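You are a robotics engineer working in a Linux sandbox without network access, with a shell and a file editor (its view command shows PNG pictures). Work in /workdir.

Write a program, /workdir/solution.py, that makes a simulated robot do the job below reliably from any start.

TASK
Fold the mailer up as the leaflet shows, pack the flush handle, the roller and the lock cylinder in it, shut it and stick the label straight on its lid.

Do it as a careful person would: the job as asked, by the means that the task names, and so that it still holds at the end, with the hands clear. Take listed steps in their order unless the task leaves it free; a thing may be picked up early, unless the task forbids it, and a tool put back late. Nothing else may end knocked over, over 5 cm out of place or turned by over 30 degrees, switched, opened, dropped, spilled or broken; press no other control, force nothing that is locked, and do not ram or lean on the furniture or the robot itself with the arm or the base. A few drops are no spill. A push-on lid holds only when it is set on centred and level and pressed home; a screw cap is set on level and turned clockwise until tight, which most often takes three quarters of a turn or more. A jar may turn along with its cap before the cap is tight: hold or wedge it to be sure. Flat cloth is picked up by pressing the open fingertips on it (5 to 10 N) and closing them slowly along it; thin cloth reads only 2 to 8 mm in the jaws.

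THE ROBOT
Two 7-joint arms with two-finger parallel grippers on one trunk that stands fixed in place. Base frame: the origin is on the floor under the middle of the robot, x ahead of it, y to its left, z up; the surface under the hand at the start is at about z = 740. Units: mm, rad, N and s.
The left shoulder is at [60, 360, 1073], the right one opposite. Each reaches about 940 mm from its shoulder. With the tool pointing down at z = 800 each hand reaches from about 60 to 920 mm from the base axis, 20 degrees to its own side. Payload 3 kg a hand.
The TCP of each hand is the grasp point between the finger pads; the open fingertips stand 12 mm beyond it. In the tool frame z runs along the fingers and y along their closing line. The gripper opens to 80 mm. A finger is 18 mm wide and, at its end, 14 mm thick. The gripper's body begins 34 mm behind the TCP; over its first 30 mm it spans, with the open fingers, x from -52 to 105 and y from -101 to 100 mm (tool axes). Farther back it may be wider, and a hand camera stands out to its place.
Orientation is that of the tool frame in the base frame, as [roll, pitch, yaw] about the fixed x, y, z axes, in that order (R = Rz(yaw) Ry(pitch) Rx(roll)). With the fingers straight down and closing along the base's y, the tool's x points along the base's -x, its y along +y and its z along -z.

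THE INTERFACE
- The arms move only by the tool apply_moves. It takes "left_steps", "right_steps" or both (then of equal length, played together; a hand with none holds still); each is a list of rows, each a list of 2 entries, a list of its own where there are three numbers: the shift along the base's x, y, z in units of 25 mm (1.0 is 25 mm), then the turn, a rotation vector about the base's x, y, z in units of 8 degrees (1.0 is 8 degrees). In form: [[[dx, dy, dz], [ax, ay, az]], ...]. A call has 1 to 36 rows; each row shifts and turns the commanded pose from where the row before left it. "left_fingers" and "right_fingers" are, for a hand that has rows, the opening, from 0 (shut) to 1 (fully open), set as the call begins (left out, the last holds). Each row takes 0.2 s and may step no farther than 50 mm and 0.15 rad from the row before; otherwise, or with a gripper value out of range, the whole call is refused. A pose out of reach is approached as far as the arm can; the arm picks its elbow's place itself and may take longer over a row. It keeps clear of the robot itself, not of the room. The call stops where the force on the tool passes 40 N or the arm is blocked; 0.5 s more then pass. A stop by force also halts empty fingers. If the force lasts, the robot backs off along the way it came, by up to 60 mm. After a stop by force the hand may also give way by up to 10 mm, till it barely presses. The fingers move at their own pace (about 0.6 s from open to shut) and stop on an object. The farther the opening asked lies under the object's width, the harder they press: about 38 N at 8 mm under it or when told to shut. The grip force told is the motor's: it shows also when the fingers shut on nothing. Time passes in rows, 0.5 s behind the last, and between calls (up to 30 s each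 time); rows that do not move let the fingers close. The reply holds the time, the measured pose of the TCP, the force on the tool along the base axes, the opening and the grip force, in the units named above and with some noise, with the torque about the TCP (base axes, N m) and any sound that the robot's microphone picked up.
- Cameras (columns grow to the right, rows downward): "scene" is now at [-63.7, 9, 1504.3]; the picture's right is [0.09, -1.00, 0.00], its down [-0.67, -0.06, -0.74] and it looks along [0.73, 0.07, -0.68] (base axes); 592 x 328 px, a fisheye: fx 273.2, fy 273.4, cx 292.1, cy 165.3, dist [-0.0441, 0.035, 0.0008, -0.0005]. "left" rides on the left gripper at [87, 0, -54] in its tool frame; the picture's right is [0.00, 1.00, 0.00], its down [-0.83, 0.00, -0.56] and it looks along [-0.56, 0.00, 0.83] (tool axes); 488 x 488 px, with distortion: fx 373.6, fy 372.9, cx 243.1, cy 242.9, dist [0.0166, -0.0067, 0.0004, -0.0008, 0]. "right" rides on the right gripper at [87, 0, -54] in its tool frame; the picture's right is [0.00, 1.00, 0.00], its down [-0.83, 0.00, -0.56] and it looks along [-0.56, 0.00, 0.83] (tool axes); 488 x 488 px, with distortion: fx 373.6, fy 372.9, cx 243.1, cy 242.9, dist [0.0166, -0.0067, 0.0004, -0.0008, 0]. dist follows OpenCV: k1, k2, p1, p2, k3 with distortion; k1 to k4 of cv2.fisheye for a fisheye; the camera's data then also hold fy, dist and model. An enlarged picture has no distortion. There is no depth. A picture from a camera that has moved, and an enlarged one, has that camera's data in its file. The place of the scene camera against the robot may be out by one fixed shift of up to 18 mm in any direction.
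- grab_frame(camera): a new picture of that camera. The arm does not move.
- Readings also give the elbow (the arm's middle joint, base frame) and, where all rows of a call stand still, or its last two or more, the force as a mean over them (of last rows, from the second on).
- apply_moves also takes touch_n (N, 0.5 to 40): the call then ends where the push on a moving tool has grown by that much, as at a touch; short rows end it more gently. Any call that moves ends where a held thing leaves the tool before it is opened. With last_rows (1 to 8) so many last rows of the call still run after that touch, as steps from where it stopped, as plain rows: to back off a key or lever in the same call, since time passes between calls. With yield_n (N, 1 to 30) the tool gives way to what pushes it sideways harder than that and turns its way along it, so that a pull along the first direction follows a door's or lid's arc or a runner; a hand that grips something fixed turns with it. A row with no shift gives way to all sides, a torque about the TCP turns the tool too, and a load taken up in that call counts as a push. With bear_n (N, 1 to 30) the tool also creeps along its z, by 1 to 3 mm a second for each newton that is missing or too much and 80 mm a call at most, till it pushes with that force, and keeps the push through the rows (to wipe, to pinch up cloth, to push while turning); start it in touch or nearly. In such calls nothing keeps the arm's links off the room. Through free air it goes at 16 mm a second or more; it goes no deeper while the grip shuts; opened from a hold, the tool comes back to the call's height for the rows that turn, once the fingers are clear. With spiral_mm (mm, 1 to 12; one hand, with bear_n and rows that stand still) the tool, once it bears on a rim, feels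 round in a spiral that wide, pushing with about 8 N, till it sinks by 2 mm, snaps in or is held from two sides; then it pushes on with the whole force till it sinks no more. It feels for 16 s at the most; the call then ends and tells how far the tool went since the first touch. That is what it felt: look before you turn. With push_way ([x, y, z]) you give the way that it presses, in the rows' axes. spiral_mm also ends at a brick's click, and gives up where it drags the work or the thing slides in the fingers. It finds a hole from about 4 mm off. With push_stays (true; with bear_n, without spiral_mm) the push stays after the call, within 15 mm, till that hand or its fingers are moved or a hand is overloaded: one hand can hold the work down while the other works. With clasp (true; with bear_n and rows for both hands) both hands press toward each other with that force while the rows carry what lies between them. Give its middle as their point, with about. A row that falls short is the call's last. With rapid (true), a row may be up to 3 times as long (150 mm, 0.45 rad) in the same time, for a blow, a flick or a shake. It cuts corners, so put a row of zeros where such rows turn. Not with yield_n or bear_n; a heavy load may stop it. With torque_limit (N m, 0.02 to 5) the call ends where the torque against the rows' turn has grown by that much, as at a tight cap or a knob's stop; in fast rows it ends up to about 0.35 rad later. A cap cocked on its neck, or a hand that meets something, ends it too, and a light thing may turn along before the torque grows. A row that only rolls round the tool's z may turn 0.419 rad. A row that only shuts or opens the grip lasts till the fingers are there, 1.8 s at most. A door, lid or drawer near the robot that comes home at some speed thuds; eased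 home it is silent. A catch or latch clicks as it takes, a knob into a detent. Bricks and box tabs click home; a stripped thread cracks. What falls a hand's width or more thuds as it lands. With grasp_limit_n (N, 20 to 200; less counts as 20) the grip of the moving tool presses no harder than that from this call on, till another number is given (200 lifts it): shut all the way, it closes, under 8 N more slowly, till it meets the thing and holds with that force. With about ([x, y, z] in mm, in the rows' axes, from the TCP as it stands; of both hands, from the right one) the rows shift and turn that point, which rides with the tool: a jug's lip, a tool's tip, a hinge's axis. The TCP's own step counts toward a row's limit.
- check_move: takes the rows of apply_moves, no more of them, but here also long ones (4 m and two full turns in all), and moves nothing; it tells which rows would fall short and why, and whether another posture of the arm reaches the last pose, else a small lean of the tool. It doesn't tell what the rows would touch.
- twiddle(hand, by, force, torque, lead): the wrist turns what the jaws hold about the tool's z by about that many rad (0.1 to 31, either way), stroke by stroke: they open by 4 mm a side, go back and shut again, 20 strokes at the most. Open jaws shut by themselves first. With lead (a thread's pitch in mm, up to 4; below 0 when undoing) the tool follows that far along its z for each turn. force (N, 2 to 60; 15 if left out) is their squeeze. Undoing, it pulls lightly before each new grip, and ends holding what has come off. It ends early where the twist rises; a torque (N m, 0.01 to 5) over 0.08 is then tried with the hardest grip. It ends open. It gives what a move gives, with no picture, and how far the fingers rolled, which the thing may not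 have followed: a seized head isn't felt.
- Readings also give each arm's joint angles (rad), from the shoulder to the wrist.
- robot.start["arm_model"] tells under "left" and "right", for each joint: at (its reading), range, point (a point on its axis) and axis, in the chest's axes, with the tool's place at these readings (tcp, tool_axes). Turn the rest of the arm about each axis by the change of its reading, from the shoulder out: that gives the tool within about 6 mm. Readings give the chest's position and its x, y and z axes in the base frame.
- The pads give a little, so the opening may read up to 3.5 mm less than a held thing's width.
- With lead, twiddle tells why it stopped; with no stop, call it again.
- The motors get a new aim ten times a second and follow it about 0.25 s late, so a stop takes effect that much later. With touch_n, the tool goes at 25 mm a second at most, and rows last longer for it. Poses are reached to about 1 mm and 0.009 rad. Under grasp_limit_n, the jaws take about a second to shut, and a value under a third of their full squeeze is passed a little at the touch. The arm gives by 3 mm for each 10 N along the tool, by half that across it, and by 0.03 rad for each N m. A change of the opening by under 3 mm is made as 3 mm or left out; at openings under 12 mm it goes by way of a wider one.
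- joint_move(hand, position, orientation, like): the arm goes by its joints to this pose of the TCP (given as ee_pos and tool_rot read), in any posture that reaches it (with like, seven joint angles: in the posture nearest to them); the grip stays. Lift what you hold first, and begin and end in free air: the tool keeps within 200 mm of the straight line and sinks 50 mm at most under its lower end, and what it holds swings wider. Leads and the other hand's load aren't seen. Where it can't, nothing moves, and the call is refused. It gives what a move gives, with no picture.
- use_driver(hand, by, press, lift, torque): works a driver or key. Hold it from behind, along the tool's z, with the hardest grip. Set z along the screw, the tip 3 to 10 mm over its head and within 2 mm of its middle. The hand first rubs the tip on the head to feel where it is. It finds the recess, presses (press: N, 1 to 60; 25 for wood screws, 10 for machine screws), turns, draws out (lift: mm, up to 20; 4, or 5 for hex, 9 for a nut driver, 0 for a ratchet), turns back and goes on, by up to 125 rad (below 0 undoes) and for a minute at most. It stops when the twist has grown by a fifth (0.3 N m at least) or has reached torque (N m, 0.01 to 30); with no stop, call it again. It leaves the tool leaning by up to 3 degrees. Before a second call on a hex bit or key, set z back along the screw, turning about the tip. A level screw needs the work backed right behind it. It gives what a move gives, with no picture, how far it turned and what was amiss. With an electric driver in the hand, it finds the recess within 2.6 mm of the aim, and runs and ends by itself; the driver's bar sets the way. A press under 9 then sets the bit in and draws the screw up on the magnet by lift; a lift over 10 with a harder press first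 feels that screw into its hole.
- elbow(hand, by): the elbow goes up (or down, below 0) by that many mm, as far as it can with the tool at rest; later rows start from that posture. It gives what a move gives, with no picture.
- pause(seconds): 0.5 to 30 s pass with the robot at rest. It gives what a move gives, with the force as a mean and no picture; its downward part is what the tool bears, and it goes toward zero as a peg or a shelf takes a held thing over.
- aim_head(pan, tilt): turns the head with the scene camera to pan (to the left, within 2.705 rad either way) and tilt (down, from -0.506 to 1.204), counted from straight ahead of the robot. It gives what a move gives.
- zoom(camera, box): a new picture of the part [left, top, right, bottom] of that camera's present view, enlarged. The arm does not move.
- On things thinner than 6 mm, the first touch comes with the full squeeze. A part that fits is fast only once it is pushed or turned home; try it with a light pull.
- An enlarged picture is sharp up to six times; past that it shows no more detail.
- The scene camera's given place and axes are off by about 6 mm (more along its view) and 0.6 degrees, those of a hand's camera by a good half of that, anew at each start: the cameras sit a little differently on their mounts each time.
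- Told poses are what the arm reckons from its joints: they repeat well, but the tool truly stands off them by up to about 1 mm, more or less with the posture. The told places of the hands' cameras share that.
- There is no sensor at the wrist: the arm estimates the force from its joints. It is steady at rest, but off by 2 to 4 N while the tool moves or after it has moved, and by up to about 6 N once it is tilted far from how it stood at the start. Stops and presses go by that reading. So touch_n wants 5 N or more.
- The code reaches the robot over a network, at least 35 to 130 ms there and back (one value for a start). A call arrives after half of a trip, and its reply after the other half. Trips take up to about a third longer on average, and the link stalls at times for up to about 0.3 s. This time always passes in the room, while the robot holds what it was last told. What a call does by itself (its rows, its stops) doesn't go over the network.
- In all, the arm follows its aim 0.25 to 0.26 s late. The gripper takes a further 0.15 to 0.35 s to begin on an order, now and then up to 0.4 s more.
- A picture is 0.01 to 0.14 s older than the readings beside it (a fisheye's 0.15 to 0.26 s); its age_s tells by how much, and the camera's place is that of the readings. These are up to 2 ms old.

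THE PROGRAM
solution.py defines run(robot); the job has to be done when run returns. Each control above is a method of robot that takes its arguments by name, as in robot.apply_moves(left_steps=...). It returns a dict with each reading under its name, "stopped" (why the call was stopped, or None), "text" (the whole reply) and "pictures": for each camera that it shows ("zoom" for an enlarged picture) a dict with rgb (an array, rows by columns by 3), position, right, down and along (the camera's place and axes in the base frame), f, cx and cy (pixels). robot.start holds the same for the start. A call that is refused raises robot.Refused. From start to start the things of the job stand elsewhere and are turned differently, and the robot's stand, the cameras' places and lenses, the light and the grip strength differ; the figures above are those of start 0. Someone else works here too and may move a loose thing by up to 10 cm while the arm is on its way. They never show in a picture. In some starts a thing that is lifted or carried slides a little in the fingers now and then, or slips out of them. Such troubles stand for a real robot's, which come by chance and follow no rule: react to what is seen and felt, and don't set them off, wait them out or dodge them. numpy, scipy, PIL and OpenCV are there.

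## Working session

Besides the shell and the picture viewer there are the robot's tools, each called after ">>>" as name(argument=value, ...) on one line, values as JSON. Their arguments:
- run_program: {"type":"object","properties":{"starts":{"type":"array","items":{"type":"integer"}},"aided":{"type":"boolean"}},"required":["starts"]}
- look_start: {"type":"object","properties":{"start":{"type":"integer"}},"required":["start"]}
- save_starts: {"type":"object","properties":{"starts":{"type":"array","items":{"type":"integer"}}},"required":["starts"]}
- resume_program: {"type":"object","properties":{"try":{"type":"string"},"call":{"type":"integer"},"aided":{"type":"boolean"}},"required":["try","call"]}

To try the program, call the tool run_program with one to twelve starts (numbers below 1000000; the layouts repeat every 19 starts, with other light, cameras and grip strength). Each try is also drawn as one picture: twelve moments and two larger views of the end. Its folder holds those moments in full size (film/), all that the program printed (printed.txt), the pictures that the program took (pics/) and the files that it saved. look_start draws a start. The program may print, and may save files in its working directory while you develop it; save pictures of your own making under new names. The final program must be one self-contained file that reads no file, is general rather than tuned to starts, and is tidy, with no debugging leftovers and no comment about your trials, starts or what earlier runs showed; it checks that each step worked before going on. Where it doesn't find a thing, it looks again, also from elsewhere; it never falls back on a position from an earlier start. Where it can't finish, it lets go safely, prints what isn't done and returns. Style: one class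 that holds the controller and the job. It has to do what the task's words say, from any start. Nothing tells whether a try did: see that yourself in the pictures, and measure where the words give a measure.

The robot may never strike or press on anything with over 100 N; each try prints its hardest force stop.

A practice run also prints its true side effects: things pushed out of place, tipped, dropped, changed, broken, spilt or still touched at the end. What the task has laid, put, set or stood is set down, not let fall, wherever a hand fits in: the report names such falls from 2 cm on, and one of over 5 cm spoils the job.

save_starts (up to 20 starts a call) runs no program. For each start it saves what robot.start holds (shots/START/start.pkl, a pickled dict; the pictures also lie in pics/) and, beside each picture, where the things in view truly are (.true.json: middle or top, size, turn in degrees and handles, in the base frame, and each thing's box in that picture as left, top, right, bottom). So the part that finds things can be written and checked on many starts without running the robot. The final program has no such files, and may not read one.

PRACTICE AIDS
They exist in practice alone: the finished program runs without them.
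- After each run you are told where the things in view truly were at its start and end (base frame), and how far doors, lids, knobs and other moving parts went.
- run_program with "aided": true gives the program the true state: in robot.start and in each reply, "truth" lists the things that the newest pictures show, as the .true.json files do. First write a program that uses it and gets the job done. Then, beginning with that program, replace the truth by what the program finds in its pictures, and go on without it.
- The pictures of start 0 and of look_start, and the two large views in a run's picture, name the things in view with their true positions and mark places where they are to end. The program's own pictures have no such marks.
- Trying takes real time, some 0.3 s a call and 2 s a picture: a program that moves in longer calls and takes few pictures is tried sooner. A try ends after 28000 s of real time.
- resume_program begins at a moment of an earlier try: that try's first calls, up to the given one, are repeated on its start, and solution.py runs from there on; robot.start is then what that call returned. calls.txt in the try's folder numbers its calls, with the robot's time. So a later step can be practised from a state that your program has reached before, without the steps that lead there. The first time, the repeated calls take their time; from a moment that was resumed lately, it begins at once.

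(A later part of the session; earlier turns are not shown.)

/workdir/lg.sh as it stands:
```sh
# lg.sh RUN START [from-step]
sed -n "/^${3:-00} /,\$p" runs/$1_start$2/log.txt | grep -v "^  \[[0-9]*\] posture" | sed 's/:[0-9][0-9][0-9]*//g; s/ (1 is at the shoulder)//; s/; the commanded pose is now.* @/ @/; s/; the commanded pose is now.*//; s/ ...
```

```bash
cd /workdir; cat src/b_ctl.py
```

```text
class MailerJob:
    """The controller and the job."""

    def __init__(self, robot):
        self.robot = robot
        self.reading = robot.start
        self.arms = robot.start['arm_model']
        self.chest = vec(*robot.start['chest position'])
        self.aim = {hand: self.measured(hand) for hand in HANDS}
        self.state = {'x': 480.0, 'y': -50.0, 'yaw': -90.0, 'tilt': 0.0, **dict.fromkeys(CREASES, 0.0),
                      **{(camera, i): 0.0 for camera in ('scene', *HANDS) for i in range(6)}}
        self.table_tint = {}
        self.table_light = {}
        self.items = {}
        self.overview = self.backdrop = self.label = self.work = self.off_way = None
        self.taken = None  # where the item in the left hand was picked up
        self.hold = None  # how the label lies in the right hand
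        self.locked, self.fetched = set(), set()
        self.clicks = 0
        self.work_in(0, 0, -90)

    # ---- frames and readings

    def work_in(self, x, y, yaw):
        """Give poses in the frame of a thing that stands at this place on the table."""
        self.origin, self.heading = vec(x, y, TABLE), turn('z', yaw)

    def work_on_mailer(self):
        self.work_in(*self.mailer_place())

    def mailer_place(self):
        return vec(self.state['x'], self.state['y'], self.state['yaw'])

    def to_base(self, pose):
        return self.origin + self.heading.apply(pose[0]), self.heading * pose[1]

    def to_work(self, pose):
        return self.heading.inv().apply(pose[0] - self.origin), self.heading.inv() * pose[1]

    def seen_from(self, place, pose):
        """Bring a pose from the frame of a thing at some place into the frame of the work."""
        return self.to_work((self.placed(pose[0], place), turn('z', place[2]) * pose[1]))

    def measured(self, hand):
        return (np.array(self.reading[hand + '_ee_pos'], float),
                Rotation.from_euler('xyz', self.reading[hand + '_tool_rot']))

    def now(self, hand):
        return self.to_work(self.aim[hand])

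    def joints(self, hand):
        return vec(*self.reading[hand + '_joint angles'])

    def opening(self, hand):
        return self.reading[hand + '_opening']

    def grips(self, hand):
        return self.reading[hand + '_finger_force'] > 5 and self.opening(hand) > 0.8

    def take(self, reading):
        self.reading = reading
        self.clicks += sum(line.count('click') for line in reading['text'].splitlines() if 'heard' in line)

    def settle(self, *hands):
        """Take a hand's aim from where it is, after a stop or so that no error adds up."""
        for hand in hands:
            self.aim[hand] = self.measured(hand)

    # ---- the arms' postures

    def arm_pose(self, hand, joints):
        """For some joint angles: the TCP's place and axes, its rates by joint, and the joints' places."""
        arm = self.arms[hand]
        rot, shift, points, ways = np.eye(3), np.zeros(3), [], []
        for point, axis, angle in zip(arm['point'], arm['axis'], joints - arm['at']):
            points.append(rot @ point + shift)
            ways.append(rot @ axis)
            swing = cv2.Rodrigues(ways[-1] * angle)[0]
            rot, shift = swing @ rot, swing @ (shift - points[-1]) + points[-1]
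        tcp = rot @ arm['tcp'] + shift
        rates = np.hstack([np.cross(ways, tcp - points) / 300, ways]).T
        return tcp + self.chest, rot @ np.transpose(arm['tool_axes']), rates, points + self.chest

    def follow(self, hand, joints, poses):
        """Lead an arm's model through poses of the base frame by the least motion of its joints.

        Returns the last joint angles and the arm's ease, which is under 1 if it comes near a
        joint's end, a singular posture, itself or the trunk.
        """
        low, high = np.transpose(self.arms[hand]['range'])
        ease = 1.0
        for position, rot in poses:
            for tries_left in range(4, -1, -1):
                tcp, tool, rates, points = self.arm_pose(hand, joints)
                error = np.r_[(position - tcp) / 300, cv2.Rodrigues(rot.as_matrix() @ tool.T)[0].ravel()]
                if error @ error < 1e-4 or not tries_left:
                    break
                joints = joints + rates.T @ np.linalg.solve(rates @ rates.T + 1e-3 * np.eye(6), error)
            fold = high[3] - 0.22 * min(np.sin(joints[4]), 0) ** 2 - joints[3]
            ease = min(ease, min(*(joints - low), *(high - joints), fold) / 0.12,
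                       np.linalg.svd(rates, compute_uv=False)[-1] / 0.3, (-SIDE[hand] * points[3, 1] - 40) / 120)
        return joints, ease

    def eases(self, hand, path, posture=None):
        """An arm's least ease up to each pose of a path: as it stands, or once parked in a posture."""
        last, joints = self.now(hand), self.joints(hand)
        if posture is not None:
            last, joints = self.parking(hand), self.parked_joints(hand, posture)
        eases = []
        for pose in self.route(hand, last, path[0]) + path[1:]:
            joints, ease = self.follow(hand, joints, map(self.to_base, between(last, pose, stride(last, pose, 70, 0.25))))
            last, eases = pose, eases + [ease]
        return np.minimum.accumulate(eases)[-len(path):]

    def ease(self, hand, path, posture=None):
        return self.eases(hand, path, posture)[-1]

    def postures(self, hand, path):
        """Pairs of ease and posture (None for the present one) for a path, the best first."""
        ranks = [(self.ease(hand, path) + 0.05, None)]
        ranks += [(self.ease(hand, path, posture), posture) for posture in POSTURES]
        return sorted(ranks, key=lambda rank: -rank[0])

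    def best_ease(self, hand, path, enough=0.6):
        best = -np.inf
        for posture in (None, *POSTURES):
            if best < enough:
                best = max(best, self.ease(hand, path, posture))
        return min(best, enough)

    def parking(self, hand):
        """A pose at the mailer's side, where a hand hides nothing."""
        out = max(400 - SIDE[hand] * self.state['y'], 400)
        return self.to_work((vec(480, -SIDE[hand] * out, TABLE + 240), NEUTRAL))

    def parked_joints(self, hand, posture):
        start = self.arm_pose(hand, posture)[0], NEUTRAL
        return self.follow(hand, posture, between(start, self.to_base(self.parking(hand)), 5))[0]

    def park_in(self, hand, posture):
        """From free air, take an arm by its joints to its parking place."""
        position, rot = self.to_base(self.parking(hand))
        try:
            self.take(self.robot.joint_move(hand=hand, position=position.tolist(),
                                            orientation=rot.as_euler('xyz').tolist(),
                                            like=self.parked_joints(hand, posture).tolist()))
        except self.robot.Refused:
            pass
        self.settle(hand)

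    # ---- moving

    def spread(self, paths, step, spin):
        """Both hands' paths in the base frame, equally long and cut into short steps."""
        paths = {hand: [self.to_base(pose) for pose in listed(path)] for hand, path in paths.items()}
        last, poses = dict(self.aim), {hand: [] for hand in HANDS}
        for i in range(max(map(len, paths.values()), default=1)):
            goal = {**last, **{hand: path[min(i, len(path) - 1)] for hand, path in paths.items()}}
            count = max(stride(last[hand], goal[hand], step, spin) for hand in HANDS)
            for hand in HANDS:
                poses[hand] += between(last[hand], goal[hand], count)
            last = goal
        return poses

    def rows(self, poses):
        """The rows that lead both hands from their aims through poses of the base frame."""
        return {hand + '_steps': [[((after[0] - before[0]) / 25).tolist(),
                                   ((after[1] * before[1].inv()).as_rotvec(degrees=True) / 8).tolist()]
                                  for before, after in zip([self.aim[hand], *path], path)]
                for hand, path in poses.items()}

    def move(self, paths=None, jaws=None, step=45, spin=0.14, wait=0, strict=True, loose=False, **options):
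        """Lead hands along paths (hand: a pose or a list of poses) with these jaw openings.

        wait adds still rows at the end. A move that is stopped or falls short raises
        Trouble, or returns False if it is not strict. In a loose move, card is meant to
        slide in the fingers, and that does not end it.
        """
        poses = self.spread(paths or {}, step, spin)
        fingers = {hand + '_fingers': width / 80 for hand, width in (jaws or {}).items()}
        for hand in HANDS:
            poses[hand] += poses[hand][-1:] * wait
        while poses['left']:
            part, done = {hand: poses[hand][:36] for hand in HANDS}, 36
            self.take(self.robot.apply_moves(**self.rows(part), **fingers, **options))
            self.aim = {hand: part[hand][-1] for hand in HANDS}
            slip = re.search(r'row (\d+).*left the tool', self.reading['stopped'] or '')
            lag = max(np.linalg.norm(self.measured(hand)[0] - self.aim[hand][0]) for hand in HANDS)
            if slip and loose:
                self.settle(*HANDS)
                done = max(int(slip[1]) - 1, 1)
            elif self.reading['stopped'] or lag > 16 or 'out of reach' in self.reading['text']:
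                self.settle(*HANDS)
                if strict:
                    raise Trouble(self.reading['stopped'] or 'a hand fell short of its way')
                return False
            poses, fingers = {hand: poses[hand][done:] for hand in HANDS}, {}
        return True

    def can_reach(self, paths):
        """Whether the robot itself finds no fault with going to and along some paths."""
        paths = {hand: self.route(hand, self.now(hand), path[0]) + path[:0:-(len(path) // 16 + 1)][::-1]
                 for hand, path in paths.items()}
        reply = self.robot.check_move(**self.rows(self.spread(paths, 1e4, 1.5)))
        return not any(reply.get(hand + ' hand would fall short') for hand in HANDS)

    def route(self, hand, start, goal, height=None):
        """Up, across with all of the hand over a height, and down; the wrist never winds up."""
        if height is None:
            height = max(self.mailer_points()[:, 2].max() - TABLE, LABEL_HEIGHT) + 25
            height += 80 * (self.hold is not None)
        ends = [self.to_base(start), self.to_base(goal)]
        rolls, leans, middle = [], [], 70 * SIDE[hand]
        for _, rot in ends:
            _, _, z, w = (rot * NEUTRAL.inv()).as_quat()
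            rolls.append(middle + wrap(2 * np.degrees(np.arctan2(z, w)) - middle))
            leans.append((rot * NEUTRAL.inv() * turn('z', -rolls[-1])).as_rotvec())
        poses = []
        for share in np.linspace(0, 1, 5):
            position, roll, lean = (a + (b - a) * share for a, b in ([p for p, _ in ends], rolls, leans))
            rot = Rotation.from_rotvec(lean) * turn('z', roll) * NEUTRAL
            lack = TABLE + height - (position + rot.apply(HAND_HULL))[:, 2].min()
            poses.append(self.to_work(self.uncramped(shifted((position, rot), dz=max(lack, 0)))))
        return poses + [goal]

    def from_shoulder(self, hand, pose):
        """The way from a shoulder to the wrist, for a pose of the base frame."""
        return back(pose, WRIST)[0] - self.chest - self.arms[hand]['point'][0]

    def uncramped(self, pose):
        """A pose of the base frame, moved outward if its wrist is too near a shoulder."""
        way = min((self.from_shoulder(hand, pose) for hand in HANDS), key=np.linalg.norm)
        level = np.linalg.norm(way[:2])
        lack = max(np.sqrt(max(340 ** 2 - way[2] ** 2, 0)) - level, 0)
        return shifted(pose, *(way[:2] * lack / level))

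    def suit(self, hand, path):
        """Give an arm a posture in which it follows a path with ease; returns whether it can."""
        if self.ease(hand, path) > 0.95 and self.can_reach({hand: path}):
            return True
        first, *others = [posture for _, posture in self.postures(hand, path)]
        for posture in (first, *others[:2], first):
            if posture is not None:
                self.park(hand)
                self.park_in(hand, posture)
            if self.can_reach({hand: path}):
                return True
        return False

    def travel(self, paths, jaws=None):
        """Take hands through free air to the first poses of their paths."""
        for hand, path in paths.items():
            self.suit(hand, listed(path))
        self.move({hand: self.route(hand, self.now(hand), listed(path)[0]) for hand, path in paths.items()}, jaws)
        self.settle(*paths)

    def parked(self, hand):
        return stride(self.now(hand), self.parking(hand), 40, 0.1) == 1

    def park(self, *hands):
        routes = {hand: self.route(hand, self.now(hand), self.parking(hand)) for hand in hands if not self.parked(hand)}
        if routes and not self.move(routes, strict=False):
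            for hand in routes:
                if self.reading['stopped'] or self.now(hand)[0][2] < 110:
                    raise Trouble('a hand cannot get clear')
                self.park_in(hand, POSTURES[0])
        self.settle(*routes)

    def let_go(self, hand, opening=30, distance=70):
        self.move(jaws={hand: opening}, wait=2, loose=True)
        self.move({hand: back(self.now(hand), distance)}, step=20, loose=True)
```

```bash
cd /workdir; W=260 sh lg.sh 091 23 13 | head -30; echo; W=260 sh lg.sh 091 29 00 | head -50
```

```text
13 folding the tuck @347 t=738 cpu=20
  [348] suit right 0.66 True [ 385. -123.  842.] pinch
  [369] look 0.71 moved[-1.6  2.6  0.4] err[-0.1 -1.1 -0.5]  back=90(+0) lid=-53(+0) tuck=67(+0) Lbe=90(+0) Lfe=90(+0) Louter=90(+0) Linner=92(-3)
14 folding the left wing @369 t=787 cpu=21
  [370] suit right 0.64 True [ 383. -121.  842.] pinch
  [385] look 0.85 moved[-1.9  1.1  0.5] err[-0.3 -1.5 -0.4]  Lwing=90(+1)
15 folding the right wing @385 t=832 cpu=22
  [393] STOP stopped in row 3 (right hand): the force on the tool passed its limit at 40 N (the reading @ fold_wing
        l p[-46. -57.  52.] e[-0.5  0.2 -0.1] F[1. 0. 1.] o2.8 q[ 0.5  0.4  0.3  2.5 -0.3  0.3 -0.7] | r p[209. 105. 106.] e[-16.2   8.2 -15.9] F[ 1. -1.  2.] o9.9 q[ 0.5  0.3 -0.4  2.5  1.8  0.8 -1.9]
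  [393] raised at fold_wing
Trouble in folding the right wing: stopped in row 3 (right hand): the force on the tool passed its limit at 40 N (the readings are from after the stop)
  [398] look 0.83 moved[-1.7  1.5 -0.6] err[-0.1 -1.4  0.4]  Rwing=0(-1)
  [406] STOP stopped in row 3 (right hand): the force on the tool passed its limit at 40 N (the reading @ fold_wing
        l p[-46. -58.  51.] e[-1.3 -0.2 -0.6] F[1. 0. 1.] o3.0 q[ 0.5  0.4  0.3  2.5 -0.3  0.3 -0.6] | r p[209. 103. 106.] e[-17.4   6.9 -16.2] F[ 1. -1.  2.] o0.0 q[ 0.6  0.3 -0.5  2.5  1.9  0.8 -1.9]
  [406] raised at fold_wing
Trouble in folding the right wing: stopped in row 3 (right hand): the force on the tool passed its limit at 40 N (the readings are from after the stop)
  [411] look 0.82 moved[-1.9  1.4 -0.4] err[-0.4 -1.6  0.2]  Rwing=0(-2)
  [419] STOP stopped in row 4 (right hand): the force on the tool passed its limit at 40 N (the reading @ fold_wing
        l p[-46. -57.  51.] e[-0.6  0.7 -1.1] F[ 1. -1.  2.] o2.8 q[ 0.5  0.4  0.3  2.5 -0.3  0.3 -0.6] | r p[205. 106. 105.] e[-21.4  10.7 -18. ] F[-0.  1.  2.] o0.0 q[ 0.6  0.3 -0.5  2.5  1.9  0.8 -1.9]
  [419] raised at fold_wing
Trouble in folding the right wing: stopped in row 4 (right hand): the force on the tool passed its limit at 40 N (the readings are from after the stop)
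  [424] look 0.78 moved[-0.6  2.6 -0.2] err[-0.3 -2.3  0.3]  Rinner=96(-6) Rwing=0(-3)
  [432] STOP stopped in row 5 (right hand): the force on the tool passed its limit at 40 N (the reading @ fold_wing
        l p[-44. -57.  52.] e[1.  0.8 0. ] F[ 2. -0.  1.] o2.8 q[ 0.5  0.4  0.3  2.5 -0.3  0.3 -0.6] | r p[198. 110.  98.] e[-27.8  15.1 -24.1] F[ 2. -2.  2.] o0.0 q[ 0.6  0.3 -0.4  2.5  2.   0.7 -2. ]
  [432] raised at fold_wing
Trouble in folding the right wing: stopped in row 5 (right hand): the force on the tool passed its limit at 40 N (the readings are from after the stop)
  [433] STOP stopped in row 1 (right hand): the force on the tool passed its limit at 40 N (the reading @ get_clear
        l p[-44. -57.  52.] e[ 0.3 -0.1  0.1] F[1. 1. 2.] o27.8 q[ 0.5  0.4  0.3  2.5 -0.3  0.3 -0.6] | r p[199. 110.  98.] e[ 1.5 -0.2 -0.9] F[ 1. -1.  2.] o0.0 q[ 0.6  0.3 -0.5  2.5  2.   0.7 -2. ]
Not done: folding the right wing, packing the flush handle, packing the roller, packing the lock cylinder, raising the lid, shutting the lid, sticking the label on, pressing the label down
end @437 t=915

00 finding the blank @0 t=0 cpu=0
  [7] suit left 0.61 True [ 560.  -92. 1068.] view_from < survey
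  [20] look 0.95 moved[-0.7  0.2  0.1] err[-0.  -0.4 -0.1]  
01 making room @20 t=29 cpu=2
  [21] label 75.0 [ 657.1 -438.9  264.3] ([656.0, -441.0, 815.0], -95.0, 0, 'rel -9') mine -9.5
  edge 328.0 start [ 531.  -124.4  -86.1] stage [462. -60. -90.] work [462. -20. -90.] 6
  [25] aside lock cylinder [467.7 178.8 134.3] [688. 205.  90.] 0
  [39] aside roller [375.6 144.8 122.4] [568. 250.   0.] 0
  [46] locate roller [375.7 144.6 122.6] changed inf err [ 0.7 -6.4] -0
  [51] locate roller [375.6 144.6 122.7] changed inf err [ 0.6 -6.4] -0
  [56] locate roller [375.7 144.5 122.5] changed inf err [ 0.7 -6.5] -1
  [61] locate roller [375.7 144.5 122.4] changed inf err [ 0.7 -6.5] -1
  [66] locate roller [375.7 144.6 122.5] changed inf err [ 0.7 -6.4] -0
  [71] locate roller [375.5 144.6 122.7] changed inf err [ 0.5 -6.4] -0
  [71] raised at pick < set_aside < clear_way < make_room
Trouble in making room: the roller could not be taken
  [73] look 0.94 moved[0.  0.4 0.1] err[-0.1 -0.3 -0.1]  
  [74] label 75.0 [ 657.1 -438.8  264.2] ([656.0, -441.0, 815.0], -95.0, 0, 'rel -9') mine -9.6
  edge 328.0 start [ 530.9 -124.3  -86.1] stage [462. -60. -90.] work [462. -20. -90.] 6
  [78] aside roller [375.5 144.7 122.6] [568. 250.   0.] 0
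  [83] locate roller [375.8 144.4 122.3] changed inf err [ 0.8 -6.6] -1
  [88] locate roller [375.5 144.7 122.5] changed inf err [ 0.5 -6.3] -1
  [93] locate roller [375.6 144.6 122.7] changed inf err [ 0.6 -6.4] -0
  [98] locate roller [375.7 144.6 122.5] changed inf err [ 0.7 -6.4] -0
  [103] locate roller [375.5 144.8 122.7] changed inf err [ 0.5 -6.2] -0
  [108] locate roller [375.7 144.3 122.6] changed inf err [ 0.7 -6.7] -0
  [108] raised at pick < set_aside < clear_way < make_room
Trouble in making room: the roller could not be taken
  [110] look 0.94 moved[0.1 0.3 0.1] err[-0.  -0.4 -0.1]  
  [111] label 75.0 [ 657.2 -438.9  264.5] ([656.0, -441.0, 815.0], -95.0, 0, 'rel -9') mine -9.4
  edge 328.0 start [ 531.  -124.4  -86.1] stage [462. -60. -90.] work [462. -20. -90.] 6
  [115] aside roller [375.5 144.7 122.4] [568. 250.   0.] 0
  [120] locate roller [375.6 144.7 122.7] changed inf err [ 0.6 -6.3] -0
  [125] locate roller [375.5 144.8 122.7] changed inf err [ 0.5 -6.2] -0
  [130] locate roller [375.6 144.5 122.5] changed inf err [ 0.6 -6.5] -1
  [135] locate roller [375.7 144.6 122.6] changed inf err [ 0.7 -6.4] -0
  [140] locate roller [375.7 144.7 122.6] changed inf err [ 0.7 -6.3] -0
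  [145] locate roller [375.6 144.5 122.4] changed inf err [ 0.6 -6.5] -1
  [145] raised at pick < set_aside < clear_way < make_room
Trouble in making room: the roller could not be taken
  [147] look 0.93 moved[0.  0.4 0.1] err[-0.  -0.4 -0.1]  
  [148] label 75.0 [ 657.1 -438.9  264.3] ([656.0, -441.0, 815.0], -95.0, 0, 'rel -9') mine -9.6
  edge 328.0 start [ 531.  -124.4  -86.1] stage [462. -60. -90.] work [462. -20. -90.] 6
  [152] aside roller [375.5 144.7 122.3] [568. 250.   0.] 0
  [157] locate roller [375.6 144.7 122.6] changed inf err [ 0.6 -6.3] -0
  [162] locate roller [375.7 144.6 122.4] changed inf err [ 0.7 -6.4] -1
  [167] locate roller [375.5 144.7 122.6] changed inf err [ 0.5 -6.3] -0
  [172] locate roller [375.6 144.4 122.5] changed inf err [ 0.6 -6.6] -0
  [177] locate roller [375.6 144.5 122.4] changed inf err [ 0.6 -6.5] -1
  [183] locate roller [375.6 144.5 122.6] changed inf err [ 0.6 -6.5] -0
```

```bash
cd /workdir; W=260 sh lg.sh 091 31 21 | head -30; echo; W=260 sh lg.sh 091 26 20 | head -50
```

```text
21 sticking the label on @536 t=1102 cpu=32
  [537] label 60.5 None ([429.0, -385.0, 815.0], -90.0, 0, 'rel 4') 
  [538] label 75.0 None ([429.0, -385.0, 815.0], -90.0, 0, 'rel 4') 
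  [541] label 75.0 [ 429.2 -384.1  269.7] ([429.0, -385.0, 815.0], -90.0, 0, 'rel 4') mine 3.8
  [544] suit right 0.34 True [ 371. -410.  872.] suit < peel_label < put_label_on
  [545] suit right 0.34 True [ 371. -410.  872.] peel_label < put_label_on
  [546] ease right 0.33 [ 0.2 -0.3 -0.5  3.   1.6  0.4 -0.4] travel < peel_label < put_label_on
  [548] STOP stopped in row 1 (right hand): the force on the tool passed its limit at 40 N (the reading @ peel_label < put_label_on
        r p[407. -20.  94.] e[-0.4 -2.5  0.6] F[ 1.  3. 10.] o3.6 q[ 0.3 -0.  -0.4  2.9  1.9  0.5 -0.6]
  [548] raised at peel_label < put_label_on
Trouble in sticking the label on: stopped in row 1 (right hand): the force on the tool passed its limit at 40 N (the readings are from after the stop)
  [551] look 0.85 moved[-0.2 -0.7  0.1] err[ 0.8  0.1 -0.1]  
  [552] label 60.5 None ([487.0, -414.0, 924.0], -1.0, 90, 'rel 93') 
  [553] label 75.0 None ([487.0, -415.0, 924.0], 0.0, 90, 'rel 94') 
  [556] label 75.0 None ([410.0, -326.0, 1013.0], -22.0, 85, 'rel 72') 
  [560] label 75.0 None ([657.0, -331.0, 1012.0], -79.0, 78, 'rel 15') 
  [564] label 75.0 None ([465.0, -6.0, 1012.0], -39.0, 83, 'rel 55') 
  [565] raised at seek < seek_label < peel_label < put_label_on
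Trouble in sticking the label on: the label is not in sight
  [567] look 0.87 moved[-0.8 -0.1  0.1] err[ 0.8  0.4 -0. ]  
  [568] label 60.5 None ([489.0, -415.0, 927.0], -80.0, 91, 'rel 14') 
  [569] label 75.0 None ([489.0, -415.0, 927.0], -79.0, 91, 'rel 15') 
  [572] label 75.0 None ([419.0, -330.0, 1012.0], -76.0, 88, 'rel 18') 
  [576] label 75.0 None ([654.0, -330.0, 1012.0], -74.0, 81, 'rel 20') 
  [580] label 75.0 None ([467.0, -6.0, 1012.0], -51.0, 83, 'rel 43') 
  [581] raised at seek < seek_label < peel_label < put_label_on
Trouble in sticking the label on: the label is not in sight
  [583] look 0.85 moved[-0.8 -0.4  0. ] err[ 0.8  0.1 -0.1]  
  [584] label 60.5 None ([489.0, -415.0, 927.0], -87.0, 90, 'rel 7') 
  [585] label 75.0 None ([489.0, -415.0, 927.0], -86.0, 90, 'rel 8') 

20 shutting the lid @513 t=1029 cpu=28
  [518] STOP stopped in row 30 (left hand): the force on the tool passed its limit at 50 N (the reading @ shut_lid
        l p[-20.   2. 119.] e[  0.5 -88.7 -70.6] F[-1. -0.  5.] o70.3 q[-0.8  1.2  1.4  2.2 -1.2  1.3 -0.3]
  [518] raised at shut_lid
Trouble in shutting the lid: stopped in row 30 (left hand): the force on the tool passed its limit at 50 N (the readings are from after the stop)
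  [528] look 0.78 moved[27.5 34.2 13.2] err[ 0.7 -1.  -0. ]  lid=6(+2) tuck=69(-17) Rwing=84(+0)
  [544] look 0.81 moved[-1.7  1.   0. ] err[ 0.9 -2.1  0. ]  lid=92(+2) tuck=88(+2)
21 sticking the label on @544 t=1100 cpu=31
  [545] label 60.5 None ([602.0, -318.0, 815.0], -97.0, 0, 'rel -17') 
  [546] label 75.0 [ 602.5 -315.2  262.5] ([602.0, -318.0, 815.0], -97.0, 0, 'rel -17') mine -17.5
  [554] look 0.81 moved[-0.9  2.1 -0. ] err[ 1.1 -2.   0.1]  Rtop=93(-4)
  hold (0, 1)
  [567] label 60.5 [499.   83.2 280.3] ([499.0, 84.0, 800.0], -80.0, 2, 'rel 0') mine 0.2
  [568] look 0.79 moved[-0.1  2.  -0.1] err[ 0.8 -1.8 -0.1]  
22 pressing the label down @568 t=1144 cpu=34
  [569] label 60.5 [499.1  83.2 280.2] ([499.0, 84.0, 800.0], -80.0, 2, 'rel 0') mine 0.3
  [576] look 0.80 moved[-0.8  1.8  0.1] err[ 1.1 -1.3 -0.1]  
end @576 t=1163
```

```bash
cd /workdir; cat src/e_open.py
```

```text
    # ---- taking stock

    def view_from(self, hand, target, rot, distance):
        """A picture by a hand's camera that looks at a point from a distance."""
        self.travel({hand: at(target, rot, CAMERA_PLACE + distance * CAMERA_VIEW)})
        return self.picture(hand)

    def survey(self):
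        """Find the flat blank, and measure on it how the three cameras sit on their mounts."""
        mounts = {(hand, i): 3.5 if i < 3 else 0.35 for hand in HANDS for i in range(6)}
        head = {('scene', i): 20 if i < 3 else 0.8 for i in range(6)}
        place = {'x': 10, 'y': 10, 'yaw': 4}
        self.state.update(dict.fromkeys([*mounts, *head], 0.0))
        self.take(self.robot.aim_head(pan=-0.1, tilt=0.95))
        self.park(*HANDS)
        self.overview = self.picture('scene')
        self.learn_tint(self.overview)
        found = self.search_mailer(self.overview, range(0, 360, 5))
        views = []
        for hand in HANDS:
            for roll in (-55, 55):
                self.work_in(*self.placed([0, 50, 0], self.mailer_place())[:2], -90)
                views.append(self.view_from(hand, (0, 0, 0), turn('z', roll * SIDE[hand]) * turn('x', -20) * ACROSS, 420))
                if roll < 0:
                    self.learn_tint(views[-1])
                    found = self.search_mailer(views[-1], self.state['yaw'] + (vec(-4, 0, 4) if found else np.arange(0, 360, 5)))
            self.park(hand)
        self.fit(views, {**place, **mounts}, (14, 8, 4, 2))
        true = dict(self.state)
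        views.append(self.mailer_picture(70))
        self.search_mailer(views[-1], [true['yaw']])
        shift = vec(true['x'] - self.state['x'], true['y'] - self.state['y'], 0) @ views[-1]['axes']
        self.state = {**true, **{('scene', i): shift[i] for i in range(3)}}
        self.fit(views[-1:], head, (14, 8, 4))
        self.fit(views, {**place, **mounts, **head}, (3, 2, 2))
        if min(self.fit([view], {'x': 0.1}, (3,)) for view in views) < 0.6:
            raise Trouble('the pictures do not agree on the blank')
        self.learn_backdrop(self.table_picture())

    def look(self, changed=(), more=()):
        """Measure where the mailer is and how it is folded, with more pictures if there are any."""
        before = dict(self.state)
        if self.measure([self.mailer_picture(), *more], changed) < 0.62:
            self.search_mailer(self.mailer_picture(160), before['yaw'] + np.arange(-45, 46, 3))
            self.state.update({name: before[name] for name in CREASES})
            if self.measure([self.mailer_picture(), *more], changed) < 0.45:
                self.state = before
                raise Trouble('the mailer does not look as it should')
        self.work_on_mailer()

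    def unmoved(self):
        """Whether the mailer is where it was, as far as a new picture shows it."""
        before, place = dict(self.state), self.mailer_place()
        view = self.mailer_picture()
        pixels = project(self.corrected(view), rim_points(panel_frames(self.state)))[0]
        if sample(np.uint8(view['hidden']), pixels[None]).mean() > 0.8:
            return True
        share = self.fit([view], {'x': 5, 'y': 5, 'yaw': 2}, (10, 5, 3))
        drift = apart(self.mailer_place(), place)
        self.state = before
        return share > 0.55 and drift < 5

    def approach(self, paths, jaws=None):
        """Travel to the mailer; unless another hand holds it, see that it is still there."""
        self.travel(paths, jaws)
        if all(hand in paths or self.parked(hand) for hand in HANDS) and not self.unmoved():
            place = self.mailer_place()
            self.park(*paths)
            self.look()
            if apart(self.mailer_place(), place) > 15:
                raise Trouble('the mailer has been moved')
            self.travel(paths)

    def table_picture(self):
        return self.picture('scene', corners((220, -620, TABLE), (840, 440, TABLE)))

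    def seek(self, name, find, hand):
        """Look for a thing with the head's camera, then with a hand's from several places."""
        self.park(*HANDS)
        place = find(self.table_picture())
        for x, y in ((450, 320), (680, 320), (500, 0)):
            if place is None:
                point, rot = self.to_work((vec(x, -SIDE[hand] * y, TABLE), turn('y', 20) * NEUTRAL))
                place = find(self.view_from(hand, point, rot, 420))
                self.park(hand)
        if place is None:
            raise Trouble(f'the {name} is not in sight')
        return place

    def seek_label(self):
        self.label = self.seek('label', partial(self.find_label, height=LABEL_HEIGHT), 'right')

    def seek_item(self, name):
        self.items[name] = self.seek(name, partial(self.find_item, name=name, likely=self.open_ground()), 'left')

    def find_things(self):
        """Find the label and the items, and map the free part of the table."""
        self.seek_label()
        self.overview = self.picture('scene')
        self.map_table(self.overview)
        for name in ITEMS:
            self.seek_item(name)
        self.map_table(self.overview)

    def open_ground(self):
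        """The spots in the left arm's reach where an item may lie: on the free table or in its small gaps."""
        feeder = np.zeros(MAP.shape[:2], np.uint8)
        self.paint(feeder, self.placed(corners((-70, -55, 0), (70, 110, 0)), self.label))
        in_reach = np.linalg.norm(MAP - self.arms['left']['point'][0][:2], axis=-1) < 810
        return (self.room > -22) & (MAP[..., 0] > self.edge) & in_reach & (feeder == 0)

    # ---- making room

    def make_room(self):
        """Clear the blank's way, and turn it so that its lid points away from the robot."""
        self.find_things()
        way, self.work = self.plan_places()
        self.clear_way(way, self.work)
        self.slide_blank(way)
        if apart(self.mailer_place(), way[-1]) > 20:
            raise Trouble('the blank did not get to its place')

    def hand_room(self, pose):
        """How far a hand that works low down keeps from the things that must stay."""
        position, rot = pose
        return self.least(self.head_room, position + rot.apply(HAND_POINTS))

    def best_place(self, places, needs, cost):
        """Of places for the mailer, a cheap one that leaves room for it and the hands."""
        def worth(place):
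            room = min(self.least(self.room, self.placed(BLANK_POINTS, place)),
                       self.least(self.head_room, self.placed(needs, place)))
            return 20 * min(room, 10) - cost(place)
        return max(places, key=worth)

    def plan_places(self):
        """Choose where the first fold is made, where the rest, and the blank's way there."""
        start = self.mailer_place()
        front = self.edge + 84
        places = [vec(x, y, -90) for x in np.arange(front, max(front, 475) + 1, 10) for y in range(-200, 141, 10)]
        work = self.best_place(places, WORK_LANES, lambda p: abs(p[0] - 458) + 0.5 * abs(p[1] + 18))
        places = [vec(max(work[0] + dx, front), y, yaw) for dx in (-40, 0, 40) for y in range(-160, 171, 10)
                  for yaw in range(-120, -59, 10)]
        if abs(wrap(start[2] + 90)) < 30 and start[0] > work[0] - 45:
            places.append(start)
        stage = self.best_place(places, SQUEEZE_LANES, lambda p: 0.5 * (
            np.linalg.norm(p[:2] - work[:2]) + 3 * abs(p[2] + 90) + 120 * (p is not start)))
        if stage is start:
            return [start], work
        first, last = (vec(*self.placed(PIVOT, place)[:2], place[2]) for place in (start, stage))
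        last[2] = first[2] + wrap(last[2] - first[2])
        vias = [first[:2] + (dx, dy) for dx in range(-120, 121, 20) for dy in range(-120, 161, 20)]
        ways = [[first, last]] + [[first, vec(*via, first[2]), vec(*via, last[2]), last]
                                  for via in vias if via[0] > self.edge + 130]

        def worth(way):
            room = np.array([self.least(self.room, self.placed(BLANK_POINTS, p)) for p in self.along(way)])
            length = np.linalg.norm(np.diff(way, axis=0)[:, :2], axis=1).sum()
            return 20 * min(room.min(), room[0], 14) + 20 * np.minimum(room, 14).mean() - 0.3 * length

        return self.along(max(ways, key=worth)), work

    def along(self, way):
        """The places of the blank as its pivot goes through some places, in short steps."""
        steps = [way[0]]
        for start, end in zip(way, way[1:]):
            count = int(np.ceil(max(np.linalg.norm((end - start)[:2]) / 20, abs(end[2] - start[2]) / 5)))
            steps += list(np.linspace(start, end, count + 1)[1:])
        return [vec(*self.placed(-PIVOT, step)[:2], step[2]) for step in steps]

    def grasps(self, name, place, lean=0):
        """The two ways to take an item at a place, in the base frame, the easier for the wrist first."""
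        _, lengthwise, offset = GRIPS[name]
        poses = []
        for half in (0, 180):
            camera = turn('z', place[2] + half + 90 * lengthwise).apply([1, 0, 0])
            poses.append(at(vec(*place[:2], TABLE + 5 + lean / 18) + offset * camera,
                            axes(sin(lean) * camera - (0, 0, cos(lean)), camera)))
        return sorted(poses, key=lambda pose: pose[1].apply([1, 0, 0]) @ vec(1, -1, 0))

    def grasp_room(self, name, pose):
        """How far the hand that takes an item keeps from the other things."""
        half = min(GRIPS[name][0] + 16, 80) / 2
        fingers = pose[0] + pose[1].apply([(x, s * y, 0) for x in (-10, 0, 10)
                                          for y in (half, half + 8, half + 16) for s in (-1, 1)])
        gaps = [self.hand_room(pose)]
        for other, place in self.items.items():
            if other != name:
                local = turn('z', -place[2]).apply(fingers - (*place[:2], 0))[:, :2]
                gaps.append((np.abs(local) - item_extent(other)).max(1).min())
        return min(gaps)

    def item_room(self, field, name, place):
        x, y = item_extent(name)
        return self.least(field, self.placed([(u, v, 0) for u in (-x, 0, x) for v in (-y, y)], place))

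    def cramped(self, name):
        """Whether an item lies too near the shoulder for an upright hand."""
        return all(np.linalg.norm(self.from_shoulder('left', pose)) < 325 for pose in self.grasps(name, self.items[name]))

    def clear_way(self, way, work):
        """Move aside the items that lie where the blank or the hands will pass."""
        taken = np.zeros(MAP.shape[:2], np.uint8)
        for place in way + list(np.linspace(way[-1], vec(*work[:2], way[-1][2] + wrap(work[2] - way[-1][2])), 6)):
            self.paint(taken, self.placed(BLANK, place))
        self.paint(taken, self.placed(corners((-295, -25, 0), (295, 25, 0)), way[-1]))
        for low, high in (((-300, -45), (300, 30)), ((-215, 0), (215, 190)), ((-150, -215), (150, 0))):
            self.paint(taken, self.placed(corners((*low, 0), (*high, 0)), work))
        self.off_way = CELL * cv2.distanceTransform(1 - taken, cv2.DIST_L2, 5)

        def handiness(name):
            room = max(self.grasp_room(name, pose) for pose in self.grasps(name, self.items[name]))
            return min(room, 10) + 0.01 * self.items[name][0]

        for _ in range(2 * len(ITEMS)):
            blocking = [name for name, place in self.items.items() if self.item_room(self.off_way, name, place) < 10]
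            if not blocking:
                return
            self.set_aside(max(blocking, key=handiness))
        raise Trouble('items are still in the way of the blank')

    def spare_place(self, name, lean):
        """A place for an item that is out of the way and easy to take it from."""
        def spine(item, place):
            return self.placed([(u * item_extent(item)[0], 0, 0) for u in (-1, 0, 1)], place)

        def worth(place):
            off_way = self.item_room(self.off_way, name, place)
            if min(off_way, self.item_room(self.room, name, place) + 6) < 14:
                return -np.inf
            poses = [self.grasps(name, place, angle)[0] for angle in (0, lean)]
            stretches = [np.linalg.norm(self.from_shoulder('left', pose)) for pose in poses]
            gap = np.linalg.norm(spine(name, place)[:, None] - others, axis=-1).min()
            return (8 * min(self.grasp_room(name, poses[0]), 12) + 8 * min(gap, 75) + 3 * min(off_way, 30)
                    - 5 * max(390 - min(stretches), max(stretches) - 670, 0)
                    - 0.2 * np.linalg.norm(place[:2] - self.items[name][:2]))

        others = np.concatenate([spine(*item) for item in self.items.items() if item[0] != name])
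        return max((vec(x, y, yaw) for x in np.arange(self.edge + 40, 800, 20)
                    for y in np.arange(self.work[1], 460, 15) for yaw in range(0, 180, 30)), key=worth)

    def locate(self, name):
        """Find an item anew with the left hand's camera; returns how far off it was."""
        before = self.items[name]
        near = np.interp(np.linalg.norm(MAP - before[:2], axis=-1), (0, 125, 135), (1, 0.8, 0))
        place = self.find_item(self.picture('left'), name, near * self.open_ground())
        if place is None:
            self.seek_item(name)
            return np.inf
        self.items[name] = place
        return max(np.linalg.norm((place - before)[:2]), abs(wrap((place - before)[2], 180)))

    def pick(self, name, onward, lean=0):
        """Take an item off the table with the left hand, which then is to go on along a path."""
        width = GRIPS[name][0]
        opening = min(width + 16, 80)

        def path(pose):
            return [back(pose, 100), pose, *onward(pose)]

        def nearest():
            return min(map(self.to_work, self.grasps(name, self.items[name], lean)),
                       key=lambda pose: (pose[1] * self.now('left')[1].inv()).magnitude())

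        for _ in range(6):
            grasp = max(self.grasps(name, self.items[name], lean), key=lambda pose: (
                min(self.grasp_room(name, pose), 2) + 10 * self.best_ease('left', path(self.to_work(pose)))))
            self.travel({'left': path(self.to_work(grasp))}, {'left': opening})
            if self.locate(name) > 15:
                continue
            self.move({'left': back(nearest(), 40)})
            if self.locate(name) > 10:
                continue
            pose = nearest()
            self.move({'left': back(pose, 20)}, step=20)
            if self.move({'left': pose}, step=8, strict=False):
                self.move(jaws={'left': 0}, wait=3)
                if abs(self.opening('left') - width) < 3 or abs(self.opening('left') - 2 * item_extent(name)[1]) < 9:
                    self.taken = pose
                    return self.carry([shifted(pose, dz=30)], 15)
            self.let_go('left', opening, 60)
        raise Trouble(f'the {name} could not be taken')

    def carry(self, path, step=25):
        self.move({'left': path}, step=step, spin=0.1)
        if self.opening('left') < 10:
            raise Trouble('the item slipped out of the fingers')

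    def set_down(self, pose):
        """Lower the item in hand until it is there or touches something."""
        self.move({'left': pose}, step=8, strict=False, touch_n=12)
        if self.now('left')[0][2] > pose[0][2] + 22:
            raise Trouble('something is in the way of the item')
        self.taken = None

    def set_aside(self, name):
        lean = 35 * self.cramped(name)
        place = self.spare_place(name, lean)
        goal = self.to_work(self.grasps(name, place, lean)[0])

        def onward(pose):
            return self.route('left', shifted(pose, dz=30), shifted(goal, dz=30), 28)

        self.pick(name, onward, lean)
        self.carry(onward(self.taken))
        self.set_down(shifted(goal, dz=1))
        self.items[name] = place
        self.let_go('left', min(GRIPS[name][0] + 16, 80), 95)
        self.locate(name)

    def cage_pose(self, place, corner, roll, gap=0.0, dz=1.2):
        """Shut fingertips in a corner between an ear and a side flap of the blank at a place."""
        half = np.abs(turn('z', roll).as_matrix()[:2, :2]) @ (14, 9) - 1.5 * abs(sin(2 * roll))
        point = (corner[0] * (156 + half[0] + gap), corner[1] * (57.5 + half[1] + gap), dz)
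        return self.seen_from(place, at(point, turn('z', roll) * ACROSS))

    def cages(self, way):
        """Ways to hold the blank by two opposite corners and how far each takes it, the best first."""
        options = []
        for corner in itertools.product((-1, 1), repeat=2):
            line = np.degrees(np.arctan2(70 * corner[1], 168 * corner[0]))
            places = list(itertools.takewhile(lambda place: abs(wrap(place[2] + line - 90)) < 73, way))
            grips, eases = {}, {}
            for hand, own in zip(HANDS, (corner, (-corner[0], -corner[1]))):
                grips[hand] = [(own, roll) for roll in range(0, 360, 45)]
                eases[hand] = np.zeros((len(grips[hand]), len(places)))
                for row, grip in zip(eases[hand], grips[hand]):
                    path = list(itertools.takewhile(lambda pose: self.hand_room(self.to_base(pose)) > 4,
                                                    (self.cage_pose(place, *grip) for place in places)))
                    if len(path) > 1:
                        row[:len(path)] = np.max([self.eases(hand, path, posture) for posture in POSTURES[:3]], 0)
                        row -= 0.15 * abs(sin(2 * grip[1]))
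            for last in range(1, len(places)):
                ease = min(*(eases[hand][:, last].max() for hand in HANDS), 0.85)
                if ease > 0.25 and (last % 3 == 0 or last == len(places) - 1):
                    options.append((last / (len(way) - 1) + 0.3 * (last == len(way) - 1) + 2 * ease, last,
                                    {hand: grips[hand][eases[hand][:, last].argmax()] for hand in HANDS}))
        return [option[1:] for option in sorted(options, key=lambda option: -option[0])]

    def slide_blank(self, way):
        """Slide the flat blank along its way, caught between the fingertips of both hands."""
        def poses(places, gap, dz=1.2):
            return {hand: [self.cage_pose(place, *grips[hand], gap, dz) for place in places] for hand in HANDS}

        self.park(*HANDS)
        self.look()
        while len(way) > 1:
            if apart(self.mailer_place(), way[0]) > 25:
                raise Trouble('the blank is off its way')
            way = [self.mailer_place(), *way[1:]]
            for last, grips in self.cages(way)[:8]:
                paths = {hand: poses(way[:1], 6, 60)[hand] + poses(way[:last + 1], 0)[hand] for hand in HANDS}
                if all(self.suit(*pair) for pair in paths.items()) and self.can_reach(paths):
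                    break
            else:
                raise Trouble('the hands cannot get round the blank')
            self.approach(paths, dict.fromkeys(HANDS, 0))
            self.move(poses([self.mailer_place()], 6, 10), step=20)
            self.move(poses([self.mailer_place()], 6), step=4)
            self.move(poses([self.mailer_place()], 2), step=4)
            self.move(poses(way[1:last + 1], 2), step=10, spin=0.06, wait=1)
            way = way[last:]
            self.move(poses(way[:1], 7), step=4)
            self.move(poses(way[:1], 7, 60), step=20)
            self.state.update(x=way[0][0], y=way[0][1], yaw=wrap(way[0][2]))
            self.park(*HANDS)
            self.look()
```

```bash
cd /workdir; cat src/d_things.py
```

```text
    # ---- the other things in pictures

    def looks_like(self, view, name):
        """How much each pixel has the colour of an item or of the label, from 0 to 1."""
        red, yellow = np.moveaxis(view['chroma'][..., :2] - self.table_tint[view['camera']], -1, 0)
        light = view['chroma'][..., 2] - self.table_light[view['camera']]

        def over(values, level, softness=0.1):
            return np.clip(0.5 + (values - level) / (2 * softness), 0, 1)

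        if name == 'roller':
            match = over(red, 0.34) * over(yellow, 0.3)
        elif name == 'lock cylinder':
            glare = over(view['chroma'][..., 2], np.log(232), 0.04) * over(light, 0.15)
            match = np.maximum(over(yellow, 0.36) * over(-red, -0.36), glare)
        elif name == 'flush handle':
            grey = over(-yellow, 0.08, 0.03) * over(-light, 0.0)
            match = np.maximum(over(-light, 0.65, 0.25) * over(-yellow - 0.1 * light, 0.04, 0.05), grey)
            match = np.maximum(match, over(red, 0.5) * over(-yellow, -0.3))
        elif name == 'header':
            match = over(-yellow, 0.5, 0.15)
        else:
            match = np.maximum(over(-yellow, 0.5, 0.15), over(light, 0.18))
        return match.astype(np.float32)

    @staticmethod
    def placed(points, place):
        """Points of a thing's own frame in the base frame, for its place (x, y, yaw)."""
        return turn('z', place[2]).apply(points) + (place[0], place[1], TABLE)

    def search_patch(self, view, image, patches, height, likely):
        """The best place for a pattern of level rectangles (x0, y0, x1, y1, weight) in an image."""
        image = np.where(view['hidden'], 0, 2 * image - 1).astype(np.float32)
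        half = 24
        plan = np.pad(self.from_above(view, cv2.GaussianBlur(image, (0, 0), 1), MAP, height), half)
        best = (-np.inf, None)
        for yaw in range(0, 360, 6):
            template = np.zeros((2 * half + 1,) * 2, np.float32)
            for x0, y0, x1, y1, weight in patches:
                points = turn('z', yaw).apply([(x0, y0, 0), (x1, y0, 0), (x1, y1, 0), (x0, y1, 0)])
                area = np.zeros(template.shape, np.uint8)
                fill(area, points[:, 1::-1] / CELL + half)
                template[area > 0] = weight
            scores = cv2.matchTemplate(plan, template / np.abs(template).sum(), cv2.TM_CCORR)
            _, score, _, (column, row) = cv2.minMaxLoc(scores * likely)
            if score > best[0]:
                best = (score, vec(*MAP[row, column], yaw))
        return best

    def fit_outline(self, view, image, shape, guess, spread):
        """Fit the outline of shape(values), a convex set of points, to a bright patch.

        Returns the values and the contrast along the outline, which is 1 at best.
        """
        camera = self.corrected(view)
        image = np.where(view['hidden'], np.nan, image).astype(np.float32)
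        scale = camera['f'] / max(project(camera, shape(guess))[1].mean(), 30)

        def contrast(values, width):
            hull = cv2.convexHull(project(camera, shape(values))[0].astype(np.float32))[:, 0]
            sides = np.roll(hull, -1, 0) - hull
            lengths = np.linalg.norm(sides, axis=1)
            inward = sides[:, ::-1] * (-1, 1) / (lengths[:, None] + 1e-9)
            points = hull[:, None] + sides[:, None] * np.linspace(0.03, 0.97, 20)[:, None]
            steps = [sample(image, points + inward[:, None] * depth, np.nan)
                     - sample(image, points - inward[:, None] * depth, np.nan)
                     for depth in width * vec(0.25, 0.6, 1)]
            return np.nan_to_num(np.mean(steps, 0)).mean(1) @ lengths / lengths.sum()

        values = np.array(guess, float)
        for width, share in ((max(6 * scale, 4), 1), (max(2 * scale, 2.5), 0.3)):
            simplex = np.vstack([values, values + np.diag(spread) * share])
            result = minimize(lambda v: -contrast(v, width), values, method='Nelder-Mead',
                              options={'initial_simplex': simplex, 'xatol': 0.05, 'fatol': 1e-3})
            values = result.x
        return values, -result.fun

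    def find_item(self, view, name, likely):
        """The place (x, y, yaw) of an item in a picture, or None; likely weights the table's spots."""
        length, width, height = ITEMS[name]
        image = self.looks_like(view, name)
        size = int(view['f'] / np.linalg.norm(view['position'] - (*self.items.get(name, (480, 0))[:2], TABLE)) * 11)
        image = cv2.morphologyEx(image, cv2.MORPH_CLOSE, cv2.getStructuringElement(cv2.MORPH_ELLIPSE, (size | 1,) * 2))
        x, y = length / 2, width / 2
        patches = [(-x - 16, -y - 16, x + 16, y + 16, -1), (-x - 4, -y - 4, x + 4, y + 4, 0), (-x, -y, x, y, 2)]
        score, guess = self.search_patch(view, image, patches, height / 2, likely)
        if score < 0.52:
            return None
        cut = 4 if name == 'lock cylinder' else 0
        body = np.concatenate([corners((-x, cut - y, 0), (x, y - cut, height)), corners((-x, -y, cut), (x, y, height - cut))])
        place, contrast = self.fit_outline(view, image, lambda v: self.placed(body, v), guess, (3, 3, 4))
        return place if contrast > 0.33 else None

    def find_label(self, view, height, likely=1):
        """The place of the label where it lies level at a height, or None."""
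        x, y = LABEL[0] / 2, LABEL[1] / 2
        paper = cv2.morphologyEx(self.looks_like(view, 'label'), cv2.MORPH_CLOSE, np.ones((7, 7)))
        header = self.looks_like(view, 'header')
        score, guess = self.search_patch(
            view, paper, [(-x - 12, -y - 12, x + 12, y + 12, -2), (-x, -y, x, y, 1)], height, likely)
        if score < 0.45:
            return None
        strip = np.array([[(u, y - 7, height) for u in np.linspace(-30, 30, 13)]])
        camera = self.corrected(view)
        guess = max((guess + (0, 0, half) for half in (0, 180)),
                    key=lambda v: sample(header, project(camera, self.placed(strip[0], v))[0][None]).mean())
        sheet = corners((-x, -y, height), (x, y, height))
        place, contrast = self.fit_outline(view, paper, lambda v: self.placed(sheet, v), guess, (3, 3, 4))
        return place if contrast > 0.4 else None

    def map_table(self, view):
        """Find the table's near edge, and how far each spot is from things that must stay."""
        red, yellow, light = np.moveaxis(self.from_above(view, view['chroma'], MAP, outside=np.nan), -1, 0)
        rows, columns = MAP[:, 0, 0], MAP[0, :, 1]
        profile = np.nanmedian(np.nan_to_num(light[:, np.abs(columns - self.state['y']) < 450]), 1)
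        rise = np.roll(profile, -3) - np.roll(profile, 1)
        rise[(rows < rows[4]) | (rows > self.state['x'])] = 0
        strong = np.flatnonzero(rise > min(0.2, 0.5 * rise.max()))
        self.edge = rows[strong[-1]] + CELL
        tint = np.dstack([red, yellow]) - self.table_tint['scene']
        level = np.clip(tint @ CARD_TINT / (CARD_TINT @ CARD_TINT), 0, 1.3)
        odd = np.linalg.norm(tint - level[..., None] * CARD_TINT, axis=-1)
        free = np.uint8((odd < 0.05) & (np.abs(light - self.table_light['scene'] + 0.1) < 0.5))
        for name, place in self.items.items():
            x, y = ITEMS[name][0] / 2 + 25, ITEMS[name][1] / 2 + 25
            self.paint(free, self.placed(corners((-x, -y, 0), (x, y, 0)), place))
        self.paint(free, self.placed(BLANK * 1.03, [self.state[k] for k in ('x', 'y', 'yaw')]))
        free = cv2.morphologyEx(free, cv2.MORPH_CLOSE, np.ones((2, 2)))
        free[rows < self.edge + 12] = 0
        free = cv2.morphologyEx(free, cv2.MORPH_OPEN, np.ones((5, 5)))
        labels = cv2.connectedComponents(free, connectivity=4)[1]
        self.table = labels == np.bincount(labels[free > 0]).argmax()
        clear = np.uint8(self.table | (rows < self.edge + 24)[:, None])
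        seam = np.flatnonzero(self.table.sum(0) > 40)[-1]
        wider = clear.copy()
        wider[:, seam - 4:seam + 9] = 1
        self.room, self.head_room = (
            CELL * (cv2.distanceTransform(area, cv2.DIST_L2, 5) - cv2.distanceTransform(1 - area, cv2.DIST_L2, 5))
            for area in (clear, wider))

    @staticmethod
    def cells(points):
        return (np.asarray(points)[..., 1::-1] - MAP[0, 0, ::-1]) / CELL

    def paint(self, mask, points):
        """Paint the hull of some points of the base frame into a mask of the table."""
        fill(mask, self.cells(points), convex=True)

    def least(self, field, points):
        """The least value that a map of the table has at some points."""
        return float(sample(field, self.cells(points).reshape(1, -1, 2)).min())
```

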